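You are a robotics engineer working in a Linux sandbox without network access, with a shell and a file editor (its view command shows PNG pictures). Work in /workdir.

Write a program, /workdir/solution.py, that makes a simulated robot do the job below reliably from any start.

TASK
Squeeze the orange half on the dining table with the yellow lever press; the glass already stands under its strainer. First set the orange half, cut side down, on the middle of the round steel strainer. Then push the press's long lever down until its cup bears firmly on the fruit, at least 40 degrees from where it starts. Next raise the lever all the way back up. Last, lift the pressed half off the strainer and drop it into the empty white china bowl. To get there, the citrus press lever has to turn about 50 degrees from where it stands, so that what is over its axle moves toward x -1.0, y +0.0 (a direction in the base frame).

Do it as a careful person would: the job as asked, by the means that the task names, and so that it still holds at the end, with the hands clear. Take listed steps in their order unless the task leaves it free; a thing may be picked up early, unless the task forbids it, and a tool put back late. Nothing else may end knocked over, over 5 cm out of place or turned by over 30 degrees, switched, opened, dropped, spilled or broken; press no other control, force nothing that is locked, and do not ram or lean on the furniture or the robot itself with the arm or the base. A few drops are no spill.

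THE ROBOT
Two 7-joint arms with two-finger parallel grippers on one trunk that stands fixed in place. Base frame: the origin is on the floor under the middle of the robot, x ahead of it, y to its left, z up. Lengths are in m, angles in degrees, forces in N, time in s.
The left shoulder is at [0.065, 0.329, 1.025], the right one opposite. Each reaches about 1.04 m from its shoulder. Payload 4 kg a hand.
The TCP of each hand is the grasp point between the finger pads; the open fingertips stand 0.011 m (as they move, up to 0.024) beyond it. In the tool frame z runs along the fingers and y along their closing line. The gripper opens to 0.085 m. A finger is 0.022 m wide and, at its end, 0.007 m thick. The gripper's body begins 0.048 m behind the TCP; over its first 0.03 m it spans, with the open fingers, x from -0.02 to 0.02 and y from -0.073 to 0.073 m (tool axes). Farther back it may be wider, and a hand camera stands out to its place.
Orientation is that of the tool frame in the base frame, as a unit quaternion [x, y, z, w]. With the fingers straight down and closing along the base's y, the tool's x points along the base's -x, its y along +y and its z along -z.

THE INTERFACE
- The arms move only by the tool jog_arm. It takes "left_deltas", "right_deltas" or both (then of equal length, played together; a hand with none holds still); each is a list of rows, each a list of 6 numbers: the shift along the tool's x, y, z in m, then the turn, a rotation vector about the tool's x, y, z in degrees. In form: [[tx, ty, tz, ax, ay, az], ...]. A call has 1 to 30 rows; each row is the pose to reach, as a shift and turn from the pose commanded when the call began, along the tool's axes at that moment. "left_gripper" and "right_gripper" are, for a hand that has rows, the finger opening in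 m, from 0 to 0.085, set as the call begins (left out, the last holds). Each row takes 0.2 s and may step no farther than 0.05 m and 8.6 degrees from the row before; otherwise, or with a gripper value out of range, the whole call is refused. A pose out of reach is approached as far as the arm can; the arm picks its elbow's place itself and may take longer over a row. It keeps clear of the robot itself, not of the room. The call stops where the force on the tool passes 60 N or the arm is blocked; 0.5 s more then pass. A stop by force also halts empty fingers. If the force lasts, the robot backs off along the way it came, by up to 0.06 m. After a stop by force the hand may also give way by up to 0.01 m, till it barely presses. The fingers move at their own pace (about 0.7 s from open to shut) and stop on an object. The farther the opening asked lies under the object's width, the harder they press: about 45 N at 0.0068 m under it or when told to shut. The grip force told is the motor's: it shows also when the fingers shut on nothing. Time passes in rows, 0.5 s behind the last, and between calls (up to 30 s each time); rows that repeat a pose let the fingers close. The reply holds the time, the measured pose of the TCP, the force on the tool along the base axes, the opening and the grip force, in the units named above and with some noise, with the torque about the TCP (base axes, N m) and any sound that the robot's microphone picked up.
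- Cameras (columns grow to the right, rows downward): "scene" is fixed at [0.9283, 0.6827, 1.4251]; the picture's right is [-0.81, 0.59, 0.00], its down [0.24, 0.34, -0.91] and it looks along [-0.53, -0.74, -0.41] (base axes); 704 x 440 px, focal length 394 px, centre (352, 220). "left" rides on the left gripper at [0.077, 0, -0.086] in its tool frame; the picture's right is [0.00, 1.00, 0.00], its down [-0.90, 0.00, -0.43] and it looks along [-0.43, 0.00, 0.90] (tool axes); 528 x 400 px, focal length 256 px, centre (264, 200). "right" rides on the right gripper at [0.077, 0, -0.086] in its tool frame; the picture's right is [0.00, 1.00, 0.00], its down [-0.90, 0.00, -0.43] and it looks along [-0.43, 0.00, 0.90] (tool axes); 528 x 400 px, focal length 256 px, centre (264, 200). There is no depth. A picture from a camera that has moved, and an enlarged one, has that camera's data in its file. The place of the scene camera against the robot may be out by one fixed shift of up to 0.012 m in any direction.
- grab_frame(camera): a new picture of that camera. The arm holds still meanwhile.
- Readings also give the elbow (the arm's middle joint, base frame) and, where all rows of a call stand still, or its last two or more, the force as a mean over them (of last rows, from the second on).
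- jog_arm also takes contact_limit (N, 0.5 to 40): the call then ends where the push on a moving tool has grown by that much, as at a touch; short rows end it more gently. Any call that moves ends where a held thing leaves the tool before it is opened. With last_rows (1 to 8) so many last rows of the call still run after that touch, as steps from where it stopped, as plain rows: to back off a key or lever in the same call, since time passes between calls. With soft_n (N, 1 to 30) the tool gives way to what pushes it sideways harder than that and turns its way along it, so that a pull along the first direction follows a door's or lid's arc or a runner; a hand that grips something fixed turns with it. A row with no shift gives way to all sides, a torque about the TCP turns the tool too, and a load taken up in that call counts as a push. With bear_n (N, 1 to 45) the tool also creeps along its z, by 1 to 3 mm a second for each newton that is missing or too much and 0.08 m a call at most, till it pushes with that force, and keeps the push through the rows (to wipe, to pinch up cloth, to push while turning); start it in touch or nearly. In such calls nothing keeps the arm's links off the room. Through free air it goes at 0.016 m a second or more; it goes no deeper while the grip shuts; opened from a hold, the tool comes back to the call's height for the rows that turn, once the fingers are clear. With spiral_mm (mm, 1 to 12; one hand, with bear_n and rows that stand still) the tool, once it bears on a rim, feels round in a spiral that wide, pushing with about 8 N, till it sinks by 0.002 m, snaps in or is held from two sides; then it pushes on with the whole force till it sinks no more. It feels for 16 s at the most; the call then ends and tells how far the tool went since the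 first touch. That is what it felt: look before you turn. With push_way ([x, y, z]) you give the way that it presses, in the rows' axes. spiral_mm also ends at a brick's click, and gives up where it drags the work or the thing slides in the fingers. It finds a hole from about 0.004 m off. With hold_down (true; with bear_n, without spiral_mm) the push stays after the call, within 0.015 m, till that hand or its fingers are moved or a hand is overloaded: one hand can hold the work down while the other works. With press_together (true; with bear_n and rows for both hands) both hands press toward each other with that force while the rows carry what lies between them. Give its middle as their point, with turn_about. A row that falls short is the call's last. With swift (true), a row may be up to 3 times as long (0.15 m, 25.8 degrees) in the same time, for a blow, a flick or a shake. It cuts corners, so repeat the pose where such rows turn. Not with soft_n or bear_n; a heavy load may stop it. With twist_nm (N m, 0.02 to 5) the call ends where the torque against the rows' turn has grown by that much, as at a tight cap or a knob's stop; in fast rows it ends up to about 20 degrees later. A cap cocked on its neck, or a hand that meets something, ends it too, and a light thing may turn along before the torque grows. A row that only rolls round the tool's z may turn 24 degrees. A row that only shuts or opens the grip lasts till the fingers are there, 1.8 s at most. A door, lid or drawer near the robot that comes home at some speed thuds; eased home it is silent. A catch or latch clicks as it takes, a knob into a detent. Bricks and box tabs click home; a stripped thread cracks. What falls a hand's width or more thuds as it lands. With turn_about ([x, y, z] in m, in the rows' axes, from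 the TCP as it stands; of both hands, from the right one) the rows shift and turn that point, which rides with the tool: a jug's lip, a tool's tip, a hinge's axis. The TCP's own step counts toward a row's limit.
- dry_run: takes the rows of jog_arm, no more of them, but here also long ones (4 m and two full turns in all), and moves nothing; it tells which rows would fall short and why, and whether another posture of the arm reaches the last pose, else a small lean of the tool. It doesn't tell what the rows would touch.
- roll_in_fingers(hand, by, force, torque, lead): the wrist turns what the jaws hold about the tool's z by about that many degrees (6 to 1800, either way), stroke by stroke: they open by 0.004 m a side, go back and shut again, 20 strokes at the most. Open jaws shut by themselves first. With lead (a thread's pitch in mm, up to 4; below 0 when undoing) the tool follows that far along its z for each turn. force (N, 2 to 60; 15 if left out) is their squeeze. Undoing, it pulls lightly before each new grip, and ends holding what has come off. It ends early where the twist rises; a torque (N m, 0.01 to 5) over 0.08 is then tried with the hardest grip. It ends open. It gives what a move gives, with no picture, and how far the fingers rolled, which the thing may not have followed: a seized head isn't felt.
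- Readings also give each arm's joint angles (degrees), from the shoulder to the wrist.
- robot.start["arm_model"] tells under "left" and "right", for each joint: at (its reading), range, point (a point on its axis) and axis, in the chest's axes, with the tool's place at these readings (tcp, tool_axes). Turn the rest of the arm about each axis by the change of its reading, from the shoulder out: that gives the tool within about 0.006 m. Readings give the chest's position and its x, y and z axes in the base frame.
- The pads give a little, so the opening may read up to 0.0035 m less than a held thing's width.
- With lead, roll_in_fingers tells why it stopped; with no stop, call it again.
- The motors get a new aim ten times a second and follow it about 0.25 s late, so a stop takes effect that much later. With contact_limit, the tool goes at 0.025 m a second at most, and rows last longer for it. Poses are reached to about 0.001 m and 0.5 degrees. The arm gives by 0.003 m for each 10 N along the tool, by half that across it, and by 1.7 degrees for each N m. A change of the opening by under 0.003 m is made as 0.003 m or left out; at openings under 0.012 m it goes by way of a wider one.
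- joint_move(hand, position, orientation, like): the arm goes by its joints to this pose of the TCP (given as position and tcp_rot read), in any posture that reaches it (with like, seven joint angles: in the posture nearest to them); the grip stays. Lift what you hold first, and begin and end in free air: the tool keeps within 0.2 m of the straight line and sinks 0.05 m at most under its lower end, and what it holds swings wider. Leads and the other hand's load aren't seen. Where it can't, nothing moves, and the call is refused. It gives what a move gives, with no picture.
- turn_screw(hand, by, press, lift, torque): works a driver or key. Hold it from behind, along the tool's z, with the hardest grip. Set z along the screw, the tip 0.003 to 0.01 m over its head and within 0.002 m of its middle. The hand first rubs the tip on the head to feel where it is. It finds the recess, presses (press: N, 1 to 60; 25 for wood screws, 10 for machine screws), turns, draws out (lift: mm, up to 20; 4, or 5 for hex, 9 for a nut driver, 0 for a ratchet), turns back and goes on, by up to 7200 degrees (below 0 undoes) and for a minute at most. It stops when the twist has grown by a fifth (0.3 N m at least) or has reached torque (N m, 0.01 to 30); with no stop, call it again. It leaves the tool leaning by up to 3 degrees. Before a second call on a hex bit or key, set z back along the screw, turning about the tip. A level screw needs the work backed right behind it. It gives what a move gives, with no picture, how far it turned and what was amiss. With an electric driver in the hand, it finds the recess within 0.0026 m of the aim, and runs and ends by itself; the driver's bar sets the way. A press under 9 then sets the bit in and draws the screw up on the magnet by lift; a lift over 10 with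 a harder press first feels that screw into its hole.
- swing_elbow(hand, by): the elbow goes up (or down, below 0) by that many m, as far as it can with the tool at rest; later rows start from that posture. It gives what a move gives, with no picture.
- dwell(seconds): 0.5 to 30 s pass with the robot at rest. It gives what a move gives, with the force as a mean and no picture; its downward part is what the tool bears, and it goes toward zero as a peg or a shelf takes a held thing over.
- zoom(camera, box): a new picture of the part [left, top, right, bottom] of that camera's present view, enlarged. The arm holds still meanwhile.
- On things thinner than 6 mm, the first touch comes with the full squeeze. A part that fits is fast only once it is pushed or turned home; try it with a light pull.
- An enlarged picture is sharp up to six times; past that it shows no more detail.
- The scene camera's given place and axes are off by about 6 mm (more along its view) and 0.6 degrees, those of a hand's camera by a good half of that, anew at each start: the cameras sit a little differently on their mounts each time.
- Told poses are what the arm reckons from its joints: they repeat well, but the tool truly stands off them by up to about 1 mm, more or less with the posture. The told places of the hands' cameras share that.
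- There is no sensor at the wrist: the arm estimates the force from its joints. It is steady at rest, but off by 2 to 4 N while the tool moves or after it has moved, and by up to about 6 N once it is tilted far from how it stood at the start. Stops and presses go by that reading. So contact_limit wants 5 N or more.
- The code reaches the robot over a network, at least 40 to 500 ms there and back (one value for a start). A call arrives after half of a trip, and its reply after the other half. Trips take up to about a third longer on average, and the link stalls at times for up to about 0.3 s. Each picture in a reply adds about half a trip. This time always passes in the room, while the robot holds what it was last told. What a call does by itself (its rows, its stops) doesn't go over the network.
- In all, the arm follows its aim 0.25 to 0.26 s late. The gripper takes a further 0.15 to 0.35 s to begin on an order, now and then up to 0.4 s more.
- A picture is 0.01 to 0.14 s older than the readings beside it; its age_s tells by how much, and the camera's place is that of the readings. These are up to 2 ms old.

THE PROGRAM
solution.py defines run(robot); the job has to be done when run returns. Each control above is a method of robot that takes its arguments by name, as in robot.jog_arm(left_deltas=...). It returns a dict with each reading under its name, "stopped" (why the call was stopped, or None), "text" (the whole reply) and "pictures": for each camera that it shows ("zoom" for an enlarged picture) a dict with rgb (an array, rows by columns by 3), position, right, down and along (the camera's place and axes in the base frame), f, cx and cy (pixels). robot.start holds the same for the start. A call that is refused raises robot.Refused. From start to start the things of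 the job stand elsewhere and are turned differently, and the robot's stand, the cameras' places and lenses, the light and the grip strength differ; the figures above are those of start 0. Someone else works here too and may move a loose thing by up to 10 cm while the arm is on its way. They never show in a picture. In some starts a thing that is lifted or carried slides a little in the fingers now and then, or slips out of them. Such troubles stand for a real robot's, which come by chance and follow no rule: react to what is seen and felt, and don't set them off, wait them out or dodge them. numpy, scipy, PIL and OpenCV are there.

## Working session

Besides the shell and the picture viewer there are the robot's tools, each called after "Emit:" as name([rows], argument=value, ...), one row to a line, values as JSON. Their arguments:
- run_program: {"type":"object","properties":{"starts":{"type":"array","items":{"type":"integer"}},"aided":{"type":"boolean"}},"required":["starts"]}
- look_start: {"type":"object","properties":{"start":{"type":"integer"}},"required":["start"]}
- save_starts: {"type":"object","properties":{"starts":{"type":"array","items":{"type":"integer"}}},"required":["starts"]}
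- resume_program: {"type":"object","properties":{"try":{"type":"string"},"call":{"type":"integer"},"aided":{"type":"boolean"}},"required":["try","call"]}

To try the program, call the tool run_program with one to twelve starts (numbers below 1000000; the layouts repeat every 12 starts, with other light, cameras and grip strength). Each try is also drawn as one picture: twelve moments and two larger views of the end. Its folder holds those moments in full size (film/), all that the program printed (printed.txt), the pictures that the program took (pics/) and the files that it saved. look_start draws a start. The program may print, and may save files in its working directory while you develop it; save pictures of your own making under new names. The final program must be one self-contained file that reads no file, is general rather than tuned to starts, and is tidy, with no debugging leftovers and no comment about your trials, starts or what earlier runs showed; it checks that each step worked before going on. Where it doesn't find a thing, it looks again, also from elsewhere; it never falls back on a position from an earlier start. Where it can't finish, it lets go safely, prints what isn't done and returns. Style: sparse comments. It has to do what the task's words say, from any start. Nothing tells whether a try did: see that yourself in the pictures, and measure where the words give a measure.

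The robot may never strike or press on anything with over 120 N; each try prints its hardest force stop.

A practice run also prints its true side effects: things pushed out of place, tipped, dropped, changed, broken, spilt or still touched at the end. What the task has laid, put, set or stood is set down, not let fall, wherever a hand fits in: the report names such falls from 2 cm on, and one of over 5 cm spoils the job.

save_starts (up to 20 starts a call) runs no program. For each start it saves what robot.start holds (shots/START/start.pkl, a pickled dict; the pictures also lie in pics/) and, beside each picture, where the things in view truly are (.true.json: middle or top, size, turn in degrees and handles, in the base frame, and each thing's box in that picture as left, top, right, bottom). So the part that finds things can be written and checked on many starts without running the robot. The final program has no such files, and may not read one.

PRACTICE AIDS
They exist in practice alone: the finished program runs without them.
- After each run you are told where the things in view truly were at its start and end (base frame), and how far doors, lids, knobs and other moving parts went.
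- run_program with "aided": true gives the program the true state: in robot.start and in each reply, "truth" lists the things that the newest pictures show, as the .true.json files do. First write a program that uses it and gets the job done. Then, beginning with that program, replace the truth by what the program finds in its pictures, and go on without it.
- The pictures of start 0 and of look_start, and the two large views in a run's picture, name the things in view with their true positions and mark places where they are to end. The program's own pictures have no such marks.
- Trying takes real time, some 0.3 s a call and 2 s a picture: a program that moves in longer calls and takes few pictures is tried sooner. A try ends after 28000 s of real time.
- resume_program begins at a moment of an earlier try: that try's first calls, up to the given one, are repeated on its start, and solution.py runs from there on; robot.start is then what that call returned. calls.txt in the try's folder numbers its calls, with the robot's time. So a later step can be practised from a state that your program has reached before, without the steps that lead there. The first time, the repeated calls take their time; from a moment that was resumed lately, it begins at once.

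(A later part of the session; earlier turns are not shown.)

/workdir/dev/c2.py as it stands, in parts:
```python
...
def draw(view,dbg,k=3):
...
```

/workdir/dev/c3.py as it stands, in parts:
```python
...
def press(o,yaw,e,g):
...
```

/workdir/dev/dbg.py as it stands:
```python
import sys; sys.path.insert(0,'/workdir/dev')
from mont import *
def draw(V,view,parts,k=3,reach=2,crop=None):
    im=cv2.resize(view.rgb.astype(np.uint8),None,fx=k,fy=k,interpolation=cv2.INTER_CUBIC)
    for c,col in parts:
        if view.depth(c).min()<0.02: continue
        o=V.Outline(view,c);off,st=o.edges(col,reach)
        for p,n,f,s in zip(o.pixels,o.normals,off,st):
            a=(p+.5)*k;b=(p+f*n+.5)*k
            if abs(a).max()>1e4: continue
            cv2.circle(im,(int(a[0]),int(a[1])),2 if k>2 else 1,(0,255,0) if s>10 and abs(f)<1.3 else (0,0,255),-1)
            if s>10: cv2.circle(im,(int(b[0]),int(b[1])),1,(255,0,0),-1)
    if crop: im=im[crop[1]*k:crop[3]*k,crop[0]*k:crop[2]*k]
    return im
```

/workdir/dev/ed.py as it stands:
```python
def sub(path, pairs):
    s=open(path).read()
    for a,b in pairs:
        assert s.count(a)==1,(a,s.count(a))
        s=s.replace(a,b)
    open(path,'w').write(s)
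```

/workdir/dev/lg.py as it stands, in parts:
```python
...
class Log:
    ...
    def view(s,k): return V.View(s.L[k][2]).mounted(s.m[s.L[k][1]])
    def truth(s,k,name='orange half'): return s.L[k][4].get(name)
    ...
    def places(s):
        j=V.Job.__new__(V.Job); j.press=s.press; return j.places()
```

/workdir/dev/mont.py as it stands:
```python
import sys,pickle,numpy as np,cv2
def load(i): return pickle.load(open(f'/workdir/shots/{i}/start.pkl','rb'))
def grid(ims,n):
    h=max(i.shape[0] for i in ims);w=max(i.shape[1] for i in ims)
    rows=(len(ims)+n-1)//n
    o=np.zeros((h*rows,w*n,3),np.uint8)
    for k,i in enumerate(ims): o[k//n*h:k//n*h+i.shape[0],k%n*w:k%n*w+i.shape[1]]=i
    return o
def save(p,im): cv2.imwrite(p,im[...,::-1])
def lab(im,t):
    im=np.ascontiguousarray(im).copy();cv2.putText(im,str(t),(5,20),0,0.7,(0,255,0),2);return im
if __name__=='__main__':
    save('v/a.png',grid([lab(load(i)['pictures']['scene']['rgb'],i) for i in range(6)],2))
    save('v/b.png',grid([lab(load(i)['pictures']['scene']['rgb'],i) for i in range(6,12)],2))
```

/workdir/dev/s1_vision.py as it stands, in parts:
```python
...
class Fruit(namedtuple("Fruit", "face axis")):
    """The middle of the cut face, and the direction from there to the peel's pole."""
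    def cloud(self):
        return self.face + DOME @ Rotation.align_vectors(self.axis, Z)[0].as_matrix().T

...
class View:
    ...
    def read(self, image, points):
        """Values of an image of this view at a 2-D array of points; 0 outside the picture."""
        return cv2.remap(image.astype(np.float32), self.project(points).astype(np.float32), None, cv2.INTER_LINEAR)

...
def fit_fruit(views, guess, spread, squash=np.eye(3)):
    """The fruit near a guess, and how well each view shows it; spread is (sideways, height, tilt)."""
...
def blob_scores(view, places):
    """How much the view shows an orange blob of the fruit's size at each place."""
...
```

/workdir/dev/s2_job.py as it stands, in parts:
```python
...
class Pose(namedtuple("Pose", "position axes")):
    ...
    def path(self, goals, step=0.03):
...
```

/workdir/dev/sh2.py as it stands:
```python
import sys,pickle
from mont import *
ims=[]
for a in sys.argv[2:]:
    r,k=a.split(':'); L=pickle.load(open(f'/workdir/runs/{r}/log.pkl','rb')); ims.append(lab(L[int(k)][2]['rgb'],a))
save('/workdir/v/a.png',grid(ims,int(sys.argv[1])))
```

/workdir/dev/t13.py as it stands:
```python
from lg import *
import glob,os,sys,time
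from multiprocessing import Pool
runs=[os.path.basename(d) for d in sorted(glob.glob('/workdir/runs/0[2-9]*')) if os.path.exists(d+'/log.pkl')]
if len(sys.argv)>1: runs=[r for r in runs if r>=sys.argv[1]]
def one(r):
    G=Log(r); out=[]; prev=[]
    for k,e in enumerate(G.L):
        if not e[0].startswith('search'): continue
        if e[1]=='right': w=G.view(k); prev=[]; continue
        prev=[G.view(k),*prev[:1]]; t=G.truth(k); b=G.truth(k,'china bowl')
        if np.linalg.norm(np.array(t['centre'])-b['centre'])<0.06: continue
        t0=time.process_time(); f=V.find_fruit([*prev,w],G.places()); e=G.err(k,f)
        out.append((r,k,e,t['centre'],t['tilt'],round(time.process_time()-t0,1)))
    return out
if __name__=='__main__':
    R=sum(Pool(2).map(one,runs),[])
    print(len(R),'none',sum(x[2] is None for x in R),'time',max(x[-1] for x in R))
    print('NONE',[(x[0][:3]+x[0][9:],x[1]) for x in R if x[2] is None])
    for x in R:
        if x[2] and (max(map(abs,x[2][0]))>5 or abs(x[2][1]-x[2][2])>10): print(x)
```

```bash
cd /workdir && grep -E "pinch<pick|pick<wrapped|fit_fruit|confirm" runs/033_start59/trace.txt | cut -c1-200; echo; grep -E "pinch<pick|pick<wrapped|fit_fruit|confirm" runs/034_start59/trace.txt | cut -c1-200 | head -24
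```

```text
9    pic 6 left confirm_fruit<pick
       fit_fruit ((array([0.518, 0.097, 0.793]), 0.3, 'err', None), array([0.84])) 0.03s
10 35.8 l pick<wrapped 2 [0.5159, 0.0968, 0.8434] F [0.2, 0.1, -0.6] w 0.0813 0.0 q [9, 50, -52, 127, 114, 68, 40]   
11 38.0 l pick<wrapped 8 [0.516, 0.0967, 0.8128] F [1.2, 0.8, 0.1] w 0.0813 0.1 q [11, 55, -49, 127, 119, 71, 36]   
12 40.3 l pinch<pick 4 [0.5155, 0.0966, 0.8133] F [-0.7, 0.3, 0.1] w 0.0665 19.1 q [11, 55, -50, 127, 119, 71, 36]   
13 41.7 l pinch<pick 4 [0.5156, 0.0967, 0.8133] F [-0.2, 0.0, -0.1] w 0.0665 18.9 q [11, 55, -50, 127, 119, 71, 36]   
14 43.1 l pinch<pick 4 [0.5156, 0.0967, 0.8133] F [-0.2, 0.1, -0.1] w 0.0665 19.3 q [11, 55, -50, 127, 119, 71, 36]   
15 44.6 l pinch<pick 4 [0.5156, 0.0966, 0.8133] F [-0.7, 0.4, 0.5] w 0.0665 19.5 q [11, 55, -50, 127, 119, 71, 36]   
16 46.5 l pick<wrapped 6 [0.5151, 0.0974, 0.8636] F [-0.2, 0.7, -2.5] w 0.0665 18.9 q [8, 47, -54, 127, 111, 67, 43]   
       fit_fruit ((array([ 0.563, -0.171,  1.017]), 1.9, 'err', None), array([0.53, 0.51])) 0.06s
       fit_fruit ((array([ 0.647, -0.171,  0.998]), 0.6, 'err', None), array([0.62, 0.21])) 0.04s
75    pic 20 left confirm_fruit<pick
76    pic 21 right confirm_fruit<pick
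       fit_fruit ((array([ 0.672, -0.17 ,  0.964]), 1.5, 'err', None), array([0.59, 0.34])) 0.03s
77 139.7 l pick<wrapped 2 [0.6438, -0.1704, 1.0113] F [0.9, 0.4, -1.3] w 0.0813 0.1 q [36, 57, -52, 54, 87, 76, 96]   
78 142.3 l pick<wrapped 10 [0.6698, -0.1714, 0.9849] F [-0.4, -0.2, -1.2] w 0.0813 0.1 q [35, 61, -52, 51, 89, 74, 98]   
79 144.6 l pinch<pick 4 [0.6694, -0.1714, 0.9854] F [-0.7, -0.3, -1.1] w 0.0655 18.9 q [35, 61, -52, 51, 88, 74, 98]   
80 146.0 l pinch<pick 4 [0.6694, -0.1714, 0.9854] F [-0.7, -0.3, -1.2] w 0.0655 18.9 q [35, 61, -52, 51, 88, 74, 98]   
81 147.4 l pinch<pick 4 [0.6694, -0.1714, 0.9854] F [-0.8, -0.4, -1.2] w 0.0655 18.6 q [35, 61, -52, 51, 88, 74, 98]   
82 148.9 l pinch<pick 4 [0.6694, -0.1714, 0.9854] F [-0.8, -0.4, -1.2] w 0.0655 18.9 q [35, 61, -52, 51, 88, 74, 98]   
83 150.9 l pick<wrapped 7 [0.6269, -0.1696, 1.0283] F [-0.6, 0.0, -1.4] w 0.0655 19.5 q [36, 55, -52, 56, 86, 77, 96]   

9    pic 6 left confirm_fruit<pick
       fit_fruit ((array([0.518, 0.097, 0.792]), 0.3, 'err', None), array([0.87])) 0.02s
10 35.6 l pick<wrapped 2 [0.5152, 0.0981, 0.8444] F [0.3, -0.5, -0.1] w 0.0813 0.1 q [8, 50, -53, 127, 114, 69, 40]   
11 37.8 l pick<wrapped 8 [0.5159, 0.0966, 0.815] F [1.0, -0.8, 0.4] w 0.0813 0.1 q [10, 55, -50, 127, 118, 71, 37]   
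12 40.1 l pinch<pick 4 [0.5154, 0.0967, 0.8156] F [0.0, -0.4, 0.5] w 0.0655 18.7 q [10, 55, -50, 127, 118, 71, 37]   
13 41.5 l pinch<pick 4 [0.5155, 0.0967, 0.8156] F [-0.2, -0.5, 0.3] w 0.0655 18.9 q [10, 55, -50, 127, 118, 71, 37]   
14 43.0 l pinch<pick 4 [0.5155, 0.0967, 0.8156] F [-0.1, -0.4, 0.3] w 0.0655 18.7 q [10, 55, -50, 127, 118, 71, 37]   
15 44.6 l pinch<pick 4 [0.5155, 0.0967, 0.8157] F [0.1, -0.7, 0.4] w 0.0655 19.5 q [10, 55, -50, 127, 118, 71, 37]   
16 46.4 l pick<wrapped 6 [0.515, 0.0966, 0.8648] F [-0.9, -0.3, -2.6] w 0.0655 18.5 q [8, 47, -54, 126, 111, 67, 44]   
       fit_fruit ((array([ 0.563, -0.169,  1.017]), 0.8, 'err', None), array([0.65, 0.3 ])) 0.04s
       fit_fruit ((array([ 0.648, -0.171,  1.   ]), 0.2, 'err', None), array([0.66, 0.24])) 0.04s
75    pic 20 left confirm_fruit<pick
76    pic 21 right confirm_fruit<pick
       fit_fruit ((array([ 0.683, -0.171,  0.963]), 0.7, 'err', None), array([0.48, 0.42])) 0.03s
77 139.4 l pick<wrapped 2 [0.6557, -0.1709, 1.0101] F [-0.6, 0.0, -0.8] w 0.0813 0.1 q [35, 58, -52, 52, 87, 76, 98]   
78 141.8 l pick<wrapped 9 [0.6798, -0.1709, 0.9858] F [-0.6, 0.7, 1.4] w 0.0813 0.2 q [35, 61, -51, 49, 88, 73, 99]   
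79 144.3 l pinch<pick 4 [0.6794, -0.171, 0.9861] F [-1.2, 0.1, -0.3] w 0.066 19.1 q [35, 61, -51, 49, 88, 73, 99]   
80 145.7 l pinch<pick 4 [0.6794, -0.171, 0.9861] F [-1.2, 0.0, -0.3] w 0.066 19.1 q [35, 61, -51, 49, 88, 73, 99]   
81 147.1 l pinch<pick 4 [0.6794, -0.171, 0.9861] F [-1.1, -0.1, -0.3] w 0.066 19.6 q [35, 61, -51, 49, 88, 73, 99]   
82 148.6 l pinch<pick 4 [0.6794, -0.171, 0.9861] F [-1.2, -0.1, -0.3] w 0.066 19.0 q [35, 61, -51, 49, 88, 73, 99]   
83 150.3 l pick<wrapped 7 [0.6373, -0.1714, 1.0279] F [0.4, -1.3, -1.2] w 0.056 0.1 q [36, 56, -53, 53, 87, 77, 97]  stopped in row 7 (left hand): the held thing left the tool; the commanded pose is n
96    pic 27 left confirm_fruit<pick
97    pic 28 right confirm_fruit<pick
       fit_fruit ((array([ 0.658, -0.167,  0.966]), 1.8, 'err', None), array([0.53, 0.61])) 0.03s
```

```bash
cd /workdir && cat dev/wrap.py; cat dev/lg.py
```

```text
# ==== dev only
import pickle, time, sys, traceback
_run = run
DROPS, MODES, SEED = (0, 0), (0, 1, 1), 0
STALE, PUSH = 0, 0
np.set_printoptions(precision=3, suppress=True, linewidth=200)
class Spy:
    def __init__(s, robot):
        s.r = robot; s.start = robot.start; s.Refused = robot.Refused; s.log = []; s.T = {}; s.last = dict(robot.start); s.f = open('trace.txt', 'w'); s.n = 0
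        s.note(robot.start)
        for c, p in robot.start['pictures'].items(): s.log.append(('start', c, p, {k: v for k, v in s.last.items() if k != 'pictures'}, dict(s.T)))
    def note(s, rep): s.T.update({t['name']: t for t in rep.get('truth', [])})
    def say(s, *a): print(*a, file=s.f, flush=True)
    def where(s):
        f = sys._getframe(2); out = []
        while f:
            if isinstance(f.f_locals.get('self'), Job) and f.f_code.co_name not in ('do', '<listcomp>'): out.append(f.f_code.co_name)
            f = f.f_back
        return '<'.join(out[:2])
    def __getattr__(s, name):
        fn = getattr(s.r, name)
        def call(**kw):
            rep = fn(**kw); s.n += 1; w = s.where()
            if name == 'dry_run':
                if 'short' in rep['text']: s.say(s.n, '   dry', rep['text'][:110])
                return rep
            s.note(rep); s.last.update(rep); L = s.last
            if name in ('grab_frame', 'zoom'):
                c = kw['camera']; s.log.append((w, c, rep['pictures'][c if name == 'grab_frame' else 'zoom'], {k: v for k, v in L.items() if k != 'pictures'}, dict(s.T)))
                s.say(s.n, '   pic', len(s.log) - 1, c, w)
            else:
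                h = kw.get('hand') or ('left' if 'left_deltas' in kw else 'right')
                o = 'right' if h == 'left' else 'left'
                s.say(s.n, L['t'], h[0], w, len(kw.get(h + '_deltas', [])), L[h + '_position'], 'F', L[h + '_force'], 'w', L[h + '_gripper_width'], L[h + '_grasp_force'], 'q', np.round(L[h + '_joint angles']).astype(int).tolist(),
                      ('oF', L[o + '_force']) if 'swing' in w else '', (rep.get('stopped') or '')[:90], rep.get('heard', ''))
            return rep
        return call
def run(robot):
    spy = Spy(robot); g = globals()
    def hook(name, show):
        fn = g[name]
        def wrapped(*a, **k):
            t = time.process_time(); out = fn(*a, **k)
            if isinstance(sys._getframe(1).f_locals.get('self'), Job): spy.say('      ', name, show(out), '%.2fs' % (time.process_time() - t))
            return out
        g[name] = wrapped
    def sp(p):
        if p is None: return None
        T = spy.T.get('citrus press strainer'); l = spy.T.get('citrus press lever', {})
        return p.strainer, np.degrees(p.pose[3:]).round(1), 'err', T and ((p.strainer - T['top']) * 1000).round(1), l.get('now')
    def sf(f):
        if f is None: return None
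        T = spy.T.get('orange half')
        return f.face, round(float(f.tilt), 1), 'err', T and (((f.face + 0.016 * f.axis - T['centre']) * 1000).round(1), T['tilt'])
    sq = lambda d: {str(k): round(float(v), 2) for k, v in d.items() if k}
    hook('find_press', sp); hook('fit_press', lambda o: (sp(o[0]), sq(o[1]))); hook('find_fruit', sf); hook('find_in_bowl', sf); hook('fit_fruit', lambda o: (sf(o[0]), np.round(o[1], 2)))
    hook('find_bowl', lambda b: (b, spy.T.get('china bowl', {}).get('centre'))); hook('fit_mount', lambda m: m if m is None else (m * 1000).round(1))
    hook('fit', lambda o: (sp(Press(o[0][:5])), (o[0][5:] * 1000).round(1), sq(o[1])))
    ls = Job.lever_state
    def lever_state(self, pose=None):
        out = ls(self, pose)
        if pose is None: spy.say('       lever %.1f force %.1f' % (60 - np.degrees(out[0]), out[1]))
        return out
    Job.lever_state = lever_state
    rng = np.random.default_rng(int(robot.start['pictures']['scene']['rgb'].sum()) + SEED)
    def scramble(name, count):
        fn = getattr(Job, name); left = [count]
        def wrapped(self):
            if left[0] <= 0 or pointing(0, 45)[2] @ self.held.axis < 0.99: return fn(self)
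            left[0] -= 1; h = self.carrier
            if self.on_strainer(): self.travel(h, self.front_pose())
            for _ in range(100):
                p = self.by_press(rng.uniform(-0.16, -0.08), rng.uniform(-0.05, 0.22), rng.uniform(0.09, 0.2))
                mode = rng.choice(MODES); base = Pose(p, pointing(self.heading(rng.uniform(-30, 10)), 45 if mode == 0 else rng.uniform(45, 75)))
                roll = 0 if mode == 0 else rng.uniform(1.2, 3.1)
                for sg in (1, -1):
                    way = [base] + [Pose(p, base.axes @ turn(sg * roll * k * Z)) for k in (0.5, 1)]
                    if clearance(base.path(way), 0.085, self.obstacles(), True) > 0.02 and h.reaches(*way): break
                else: continue
                break
            self.travel(h, base); h.go(*way); spy.say('SCRAMBLE', mode, p); h.grip(OPEN); h.go(*way[::-1])
            self.travel(h, Pose(p * [1, 1, 0] + 1.02 * Z, pointing(0, 45)))
        setattr(Job, name, wrapped)
    scramble('set_on_strainer', DROPS[0]); scramble('set_in_bowl', DROPS[1])
    def shifted(self, p, radius, other, gap):
        for _ in range(1000):
            a = rng.uniform(0, 6.3); q = p + rng.uniform(0.03, 0.1) * np.array([np.cos(a), np.sin(a), 0]); x, y, _ = self.press.local(q)
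            if q[0] > 0.44 + radius and y > BASE_Y + radius + 0.01 and y < 0.43 - radius and (other is None or np.linalg.norm((q - other)[:2]) > gap): break
        spy.say('STALE', p, q); return q
    def stale(name, change):
        fn = getattr(Job, name); left = [STALE]
        def wrapped(self):
            if left[0]: left[0] = 0; change(self)
            return fn(self)
        setattr(Job, name, wrapped)
    stale('pick', lambda s: setattr(s, 'fruit', Fruit(shifted(s, s.fruit.face, 0.036, s.bowl, 0.145), Z)))
    stale('set_in_bowl', lambda s: setattr(s, 'bowl', shifted(s, s.bowl, 0.1, None, 0)))
    unload = Job.unload
    def pushed(self):
        if PUSH:
            h = self.carrier; ax = pointing(0, 25); p = self.bowl + [-0.125, 0, 0.06]
            self.travel(h, Pose(p + 0.08 * Z, ax)); h.grip(0.05); h.go(Pose(p, ax)); h.go(Pose(p + (0.015 + PUSH) * X, ax), step=0.008); h.go(Pose(p + 0.04 * Z, ax)); h.grip(OPEN)
            self.travel(h, self.front_pose()); spy.say('PUSHED')
        return unload(self)
    Job.unload = pushed
    try: _run(spy)
    finally: pickle.dump(spy.log, open('log.pkl', 'wb'))
import sys,pickle,re; sys.path.insert(0,'/workdir/dev')
from dbg import *
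import sol as V
np.set_printoptions(precision=4,suppress=True,linewidth=200)
def pose(r,h): return V.Pose(np.array(r[h+'_position']),V.Rotation.from_quat(r[h+'_tcp_rot']).as_matrix())
class Log:
    def __init__(s,run):
        s.L=pickle.load(open(f'/workdir/runs/{run}/log.pkl','rb'))
        t=open(f'/workdir/runs/{run}/trace.txt').read()
        l=[x for x in t.split('\n') if x.strip().startswith('fit (')][0]
        a=re.findall(r'array\(\[([^\]]*)\]\)',l)
        m=np.array(a[-1].split(','),float)/1000
        s.m={'left':m[:6],'right':m[6:],'scene':np.zeros(6)}
        st=np.array(a[0].split(','),float); an=np.radians(np.array(a[1].split(','),float))
        s.press=V.Press([st[0],st[1],st[2]-0.17,an[0],an[1]])
    def view(s,k): return V.View(s.L[k][2]).mounted(s.m[s.L[k][1]])
    def truth(s,k,name='orange half'): return s.L[k][4].get(name)
    def err(s,k,f):
        if f is None: return None
        t=s.truth(k); return ((f.face+0.016*f.axis-t['centre'])*1000).round(1).tolist(),round(float(f.tilt)),t['tilt']
    def places(s):
        j=V.Job.__new__(V.Job); j.press=s.press; return j.places()
```

```bash
cd /workdir/dev && python - <<'E'
from ed import sub
sub('t13.py',[("        if np.linalg.norm(np.array(t['centre'])","        if t is None or b is None or np.linalg.norm(np.array(t['centre'])")])
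E
python sh2.py 3 034_start59:22 034_start59:23 034_start59:24 034_start59:25 034_start59:26 034_start59:20; time python t13.py
```

```text
124 none 18 time 2.6
NONE [('0220', 35), ('0231', 53), ('0231', 54), ('0231', 55), ('0231', 56), ('0231', 57), ('0232', 36), ('0233', 44), ('0234', 16), ('0234', 17), ('0234', 18), ('0234', 19), ('0234', 20), ('0313', 33), ('0313', 34), ('0313', 35), ('0313', 36), ('0313', 37)]
real	1m32.609s
user	2m41.986s
sys	0m4.979s
```

```bash
cd /workdir/dev && ls v | head; cat dbg.py | head -40
```

```text
import sys; sys.path.insert(0,'/workdir/dev')
from mont import *
def draw(V,view,parts,k=3,reach=2,crop=None):
    im=cv2.resize(view.rgb.astype(np.uint8),None,fx=k,fy=k,interpolation=cv2.INTER_CUBIC)
    for c,col in parts:
        if view.depth(c).min()<0.02: continue
        o=V.Outline(view,c);off,st=o.edges(col,reach)
        for p,n,f,s in zip(o.pixels,o.normals,off,st):
            a=(p+.5)*k;b=(p+f*n+.5)*k
            if abs(a).max()>1e4: continue
            cv2.circle(im,(int(a[0]),int(a[1])),2 if k>2 else 1,(0,255,0) if s>10 and abs(f)<1.3 else (0,0,255),-1)
            if s>10: cv2.circle(im,(int(b[0]),int(b[1])),1,(255,0,0),-1)
    if crop: im=im[crop[1]*k:crop[3]*k,crop[0]*k:crop[2]*k]
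    return imls: cannot access 'v': No such file or directory
```

View /workdir/v/a.png

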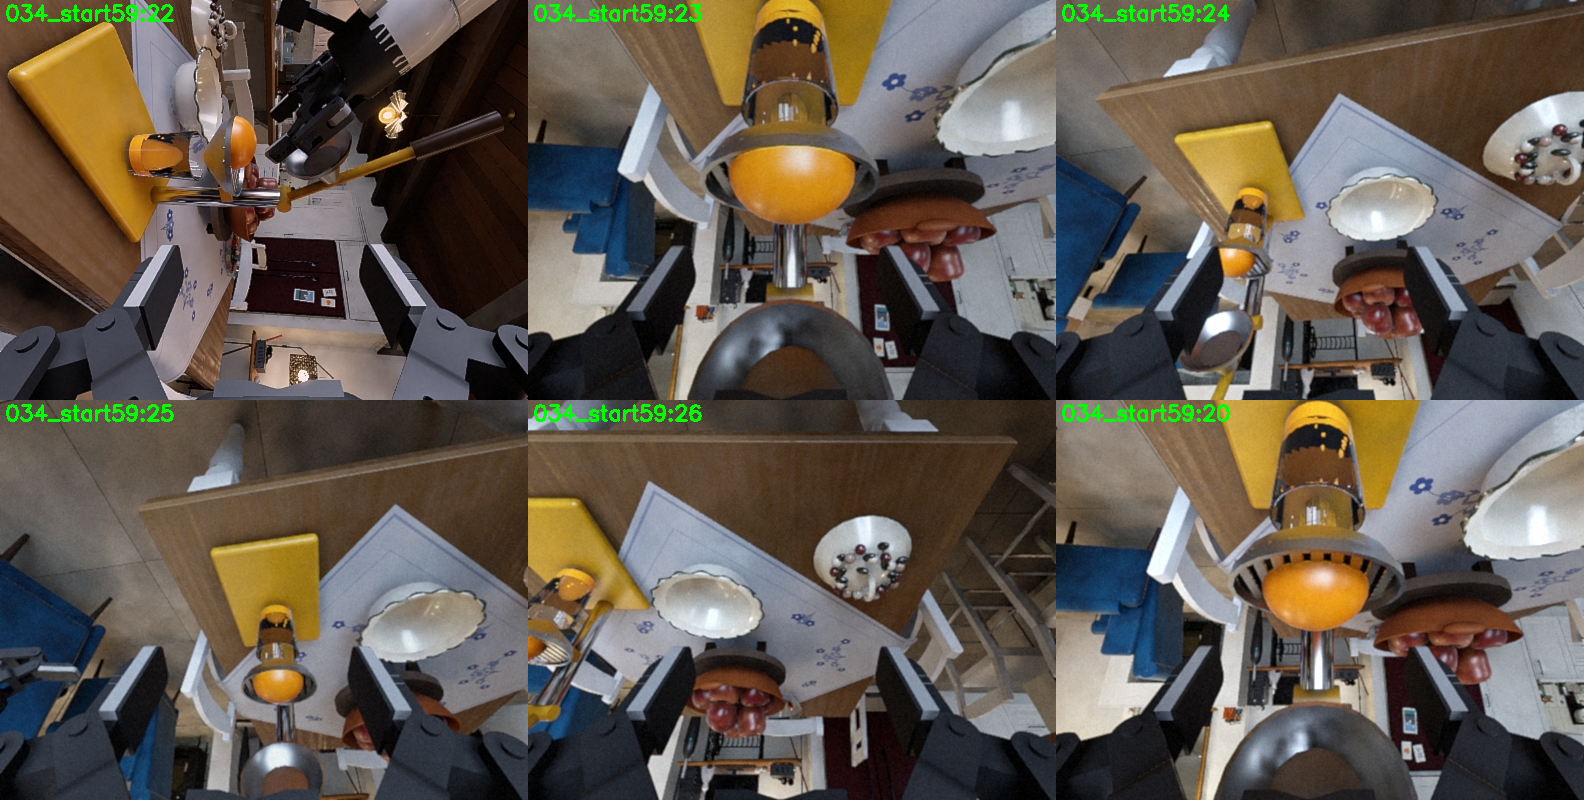

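```bash
cd /workdir/dev && cat > t14.py <<'E'
from lg import *
import glob,os
for pre,suf,ks in (('022','0',[35]),('023','1',[53]),('023','2',[36]),('023','3',[44]),('023','4',[16]),('031','3',[33])):
    r=f'{pre}_start{suf}'; G=Log(r)
    for k in ks: t=G.truth(k); print(r,k,t['centre'],t['tilt'])
G=Log('034_start59'); w=G.view(22)
pl=G.places()
prev=[]
for k in (23,24,25,26):
    prev=[G.view(k),*prev[:1]]; views=[*prev,w]
    sc=[V.blob_scores(v,pl) for v in views]; s=sum(np.sqrt(x) for x in sc)
    print(k,pl[s.argmax()],s.max(),[x[s.argmax()] for x in sc])
    for sp in (V.FLAT,V.ASKEW):
        f,seen=V.fit_fruit(views,V.Fruit(np.array([0.657,-0.168,0.964]),V.Z),sp); print('   ',f.face,f.tilt,f.foot,np.round(seen,2))
print(G.press.strainer)
E
python t14.py
```

```text
022_start0 35 [0.57, -0.061, 0.804] 157
023_start1 53 [0.431, 0.025, 0.014] 157
023_start2 36 [0.5, -0.148, 0.804] 165
023_start3 44 [0.559, -0.069, 0.823] 157
023_start4 16 [-0.044, -1.129, 0.016] 0
031_start3 33 [-0.066, 0.39, 0.013] 157
23 [ 0.656 -0.17   0.961] 8.903393 [np.float32(31.960718), np.float32(10.562578)]
    [ 0.6561 -0.1689  0.9667] 1.200302031198688 0.966030418286275 [0.35 0.52]
    [ 0.6551 -0.169   0.9668] 4.481148449986428 0.9639964452214629 [0.4  0.67]
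24 [ 0.656 -0.166  0.961] 12.479792 [np.float32(14.492616), np.float32(31.875824), np.float32(9.162772)]
    [ 0.6554 -0.1689  0.9665] 1.2692698194071608 0.9657744531862983 [0.35 0.39 0.52]
    [ 0.6559 -0.1688  0.9659] 6.791568979255622 0.9617249600588096 [0.48 0.45 0.7 ]
25 [ 0.656 -0.166  0.961] 12.362651 [np.float32(30.566828), np.float32(14.492616), np.float32(9.162772)]
    [ 0.6569 -0.169   0.9663] 0.8484114106052484 0.9658260460985054 [0.41 0.39 0.48]
    [ 0.6567 -0.168   0.9659] 6.185657373151134 0.9620375265700326 [0.5  0.55 0.7 ]
26 [ 0.72   -0.112   0.8115] 9.924199 [np.float32(4.333336), np.float32(13.034591), np.float32(17.91141)]
    [ 0.6559 -0.1686  0.9659] 0.888338724488366 0.965366687752564 [0.42 0.41 0.64]
    [ 0.6564 -0.1681  0.9653] 6.20414084188503 0.9614570828256167 [0.58 0.61 0.7 ]
[ 0.68  -0.17   0.961]
```

```bash
cd /workdir/dev && cat > t15.py <<'E'
import glob,re,os
for d in sorted(glob.glob('/workdir/runs/0[2-9]*')):
    if not os.path.exists(d+'/trace.txt'): continue
    L=open(d+'/trace.txt').read().split('\n'); out=[]
    for i,l in enumerate(L):
        if 'fit_fruit' in l and 'confirm_fruit' in L[i-1]:
            a=re.findall(r'array\(\[([^\]]*)\]\)',l); z=float(a[0].split(',')[2])
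            out.append(('S' if z>0.9 else 't')+'['+a[-1].replace(' ','')+']')
        if 'find_fruit None' in l: out.append('none')
    print(os.path.basename(d),' '.join(out))
E
python t15.py | tail -48
cat > t16.py <<'E'
from lg import *
G=Log('034_start59')
ims=[]
for ks,g,crops in (((20,21),[0.68,-0.17,0.963],[(170,110,350,250),(160,90,340,230)]),((23,22),[0.656,-0.169,0.965],[(170,110,350,250),(160,90,340,230)])):
    views=[G.view(k) for k in ks]
    f,seen=V.fit_fruit(views,V.Fruit(np.array(g),V.Z),V.FLAT); print(f,seen)
    ims.append(np.hstack([draw(V,v,[(f.cloud(),V.REDNESS)],k=4,reach=3,crop=c) for v,c in zip(views,crops)]))
cv2.imwrite('/workdir/v/a.png',np.vstack(ims)[...,::-1])
E
python t16.py
```

```text
026_start32 t[0.88] S[0.55,0.97]
026_start33 t[0.78] S[0.49,0.61] none none S[0.61,0.76]
026_start34 t[0.91] S[0.62,0.81]
026_start35 t[0.88] S[0.77,0.84] S[0.64,0.77]
027_start30 t[0.85] t[0.89] S[0.67,0.81]
028_start36 t[0.81] S[0.55,0.81]
028_start37 t[0.91] S[0.62,0.74]
028_start38 t[0.86] S[0.55,0.94]
028_start39 t[0.82] S[0.56,0.84]
028_start40 t[0.77] S[0.52,0.78]
028_start41 t[0.75] S[0.57,0.81]
028_start42 t[0.87] S[0.71,0.77]
028_start43 t[0.87] S[0.7,0.81]
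028_start44 t[0.9] S[0.58,0.65]
028_start45 t[0.82] S[0.53,0.84]
028_start46 t[0.91] S[0.66,0.77]
028_start47 t[0.95] S[0.63,0.74]
029_start0 t[0.79] t[0.82] S[0.66,0.84]
029_start1 t[0.13] t[0.93] S[0.67,0.77]
029_start2 t[0.08] t[0.86] S[0.52,0.68] t[0.65]
029_start3 t[0.84] t[0.89] S[0.67,0.56] t[0.81]
029_start4 t[0.06] t[0.88] S[0.57,0.88]
029_start5 t[0.06] t[0.86] S[0.57,0.84]
030_start11 t[0.9] S[0.51,0.78]
030_start2 t[0.87] S[0.59,0.75] t[0.7]
030_start3 t[0.86] S[0.65,0.52]
030_start8 t[0.88] S[0.65,0.84]
031_start0 t[0.85] S[0.55,0.88]
031_start3 t[0.85] S[0.71,0.45] t[0.81] none none none none none
031_start8 t[0.87] S[0.76,0.62]
032_start10 t[0.92] S[0.6,0.78]
032_start3 t[0.89] t[0.87] t[0.88] t[0.88] S[0.67,0.81] S[0.83,0.79]
032_start9 t[0.94] S[0.67,0.77]
033_start48 t[0.88] S[0.73,0.72]
033_start49 t[0.85] S[0.55,0.74]
033_start50 t[0.89] S[0.56,0.77]
033_start51 t[0.84] S[0.63,0.75]
033_start52 t[0.88] S[0.56,0.77]
033_start53 t[0.9]
033_start54 t[0.87] S[0.54,0.68]
033_start55 t[0.9] S[0.65,0.77]
033_start56 t[0.82] S[0.64,0.78]
033_start57 t[0.77] S[0.66,0.78]
033_start58 t[0.84] S[0.56,0.81]
033_start59 t[0.84] S[0.59,0.34]
034_start3 t[0.93] S[0.68,0.61]
034_start53 t[0.92] S[0.63,0.62]
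034_start59 t[0.87] S[0.48,0.42] none none none S[0.53,0.61]
Fruit(face=array([ 0.6814, -0.1709,  0.9632]), axis=array([ 0.021 , -0.0195,  0.9996])) [np.float64(0.4084507042253521), np.float64(0.45161290322580644)]
Fruit(face=array([ 0.6566, -0.1688,  0.9668]), axis=array([ 0.018 , -0.0191,  0.9997])) [np.float64(0.3333333333333333), np.float64(0.5757575757575758)]
```

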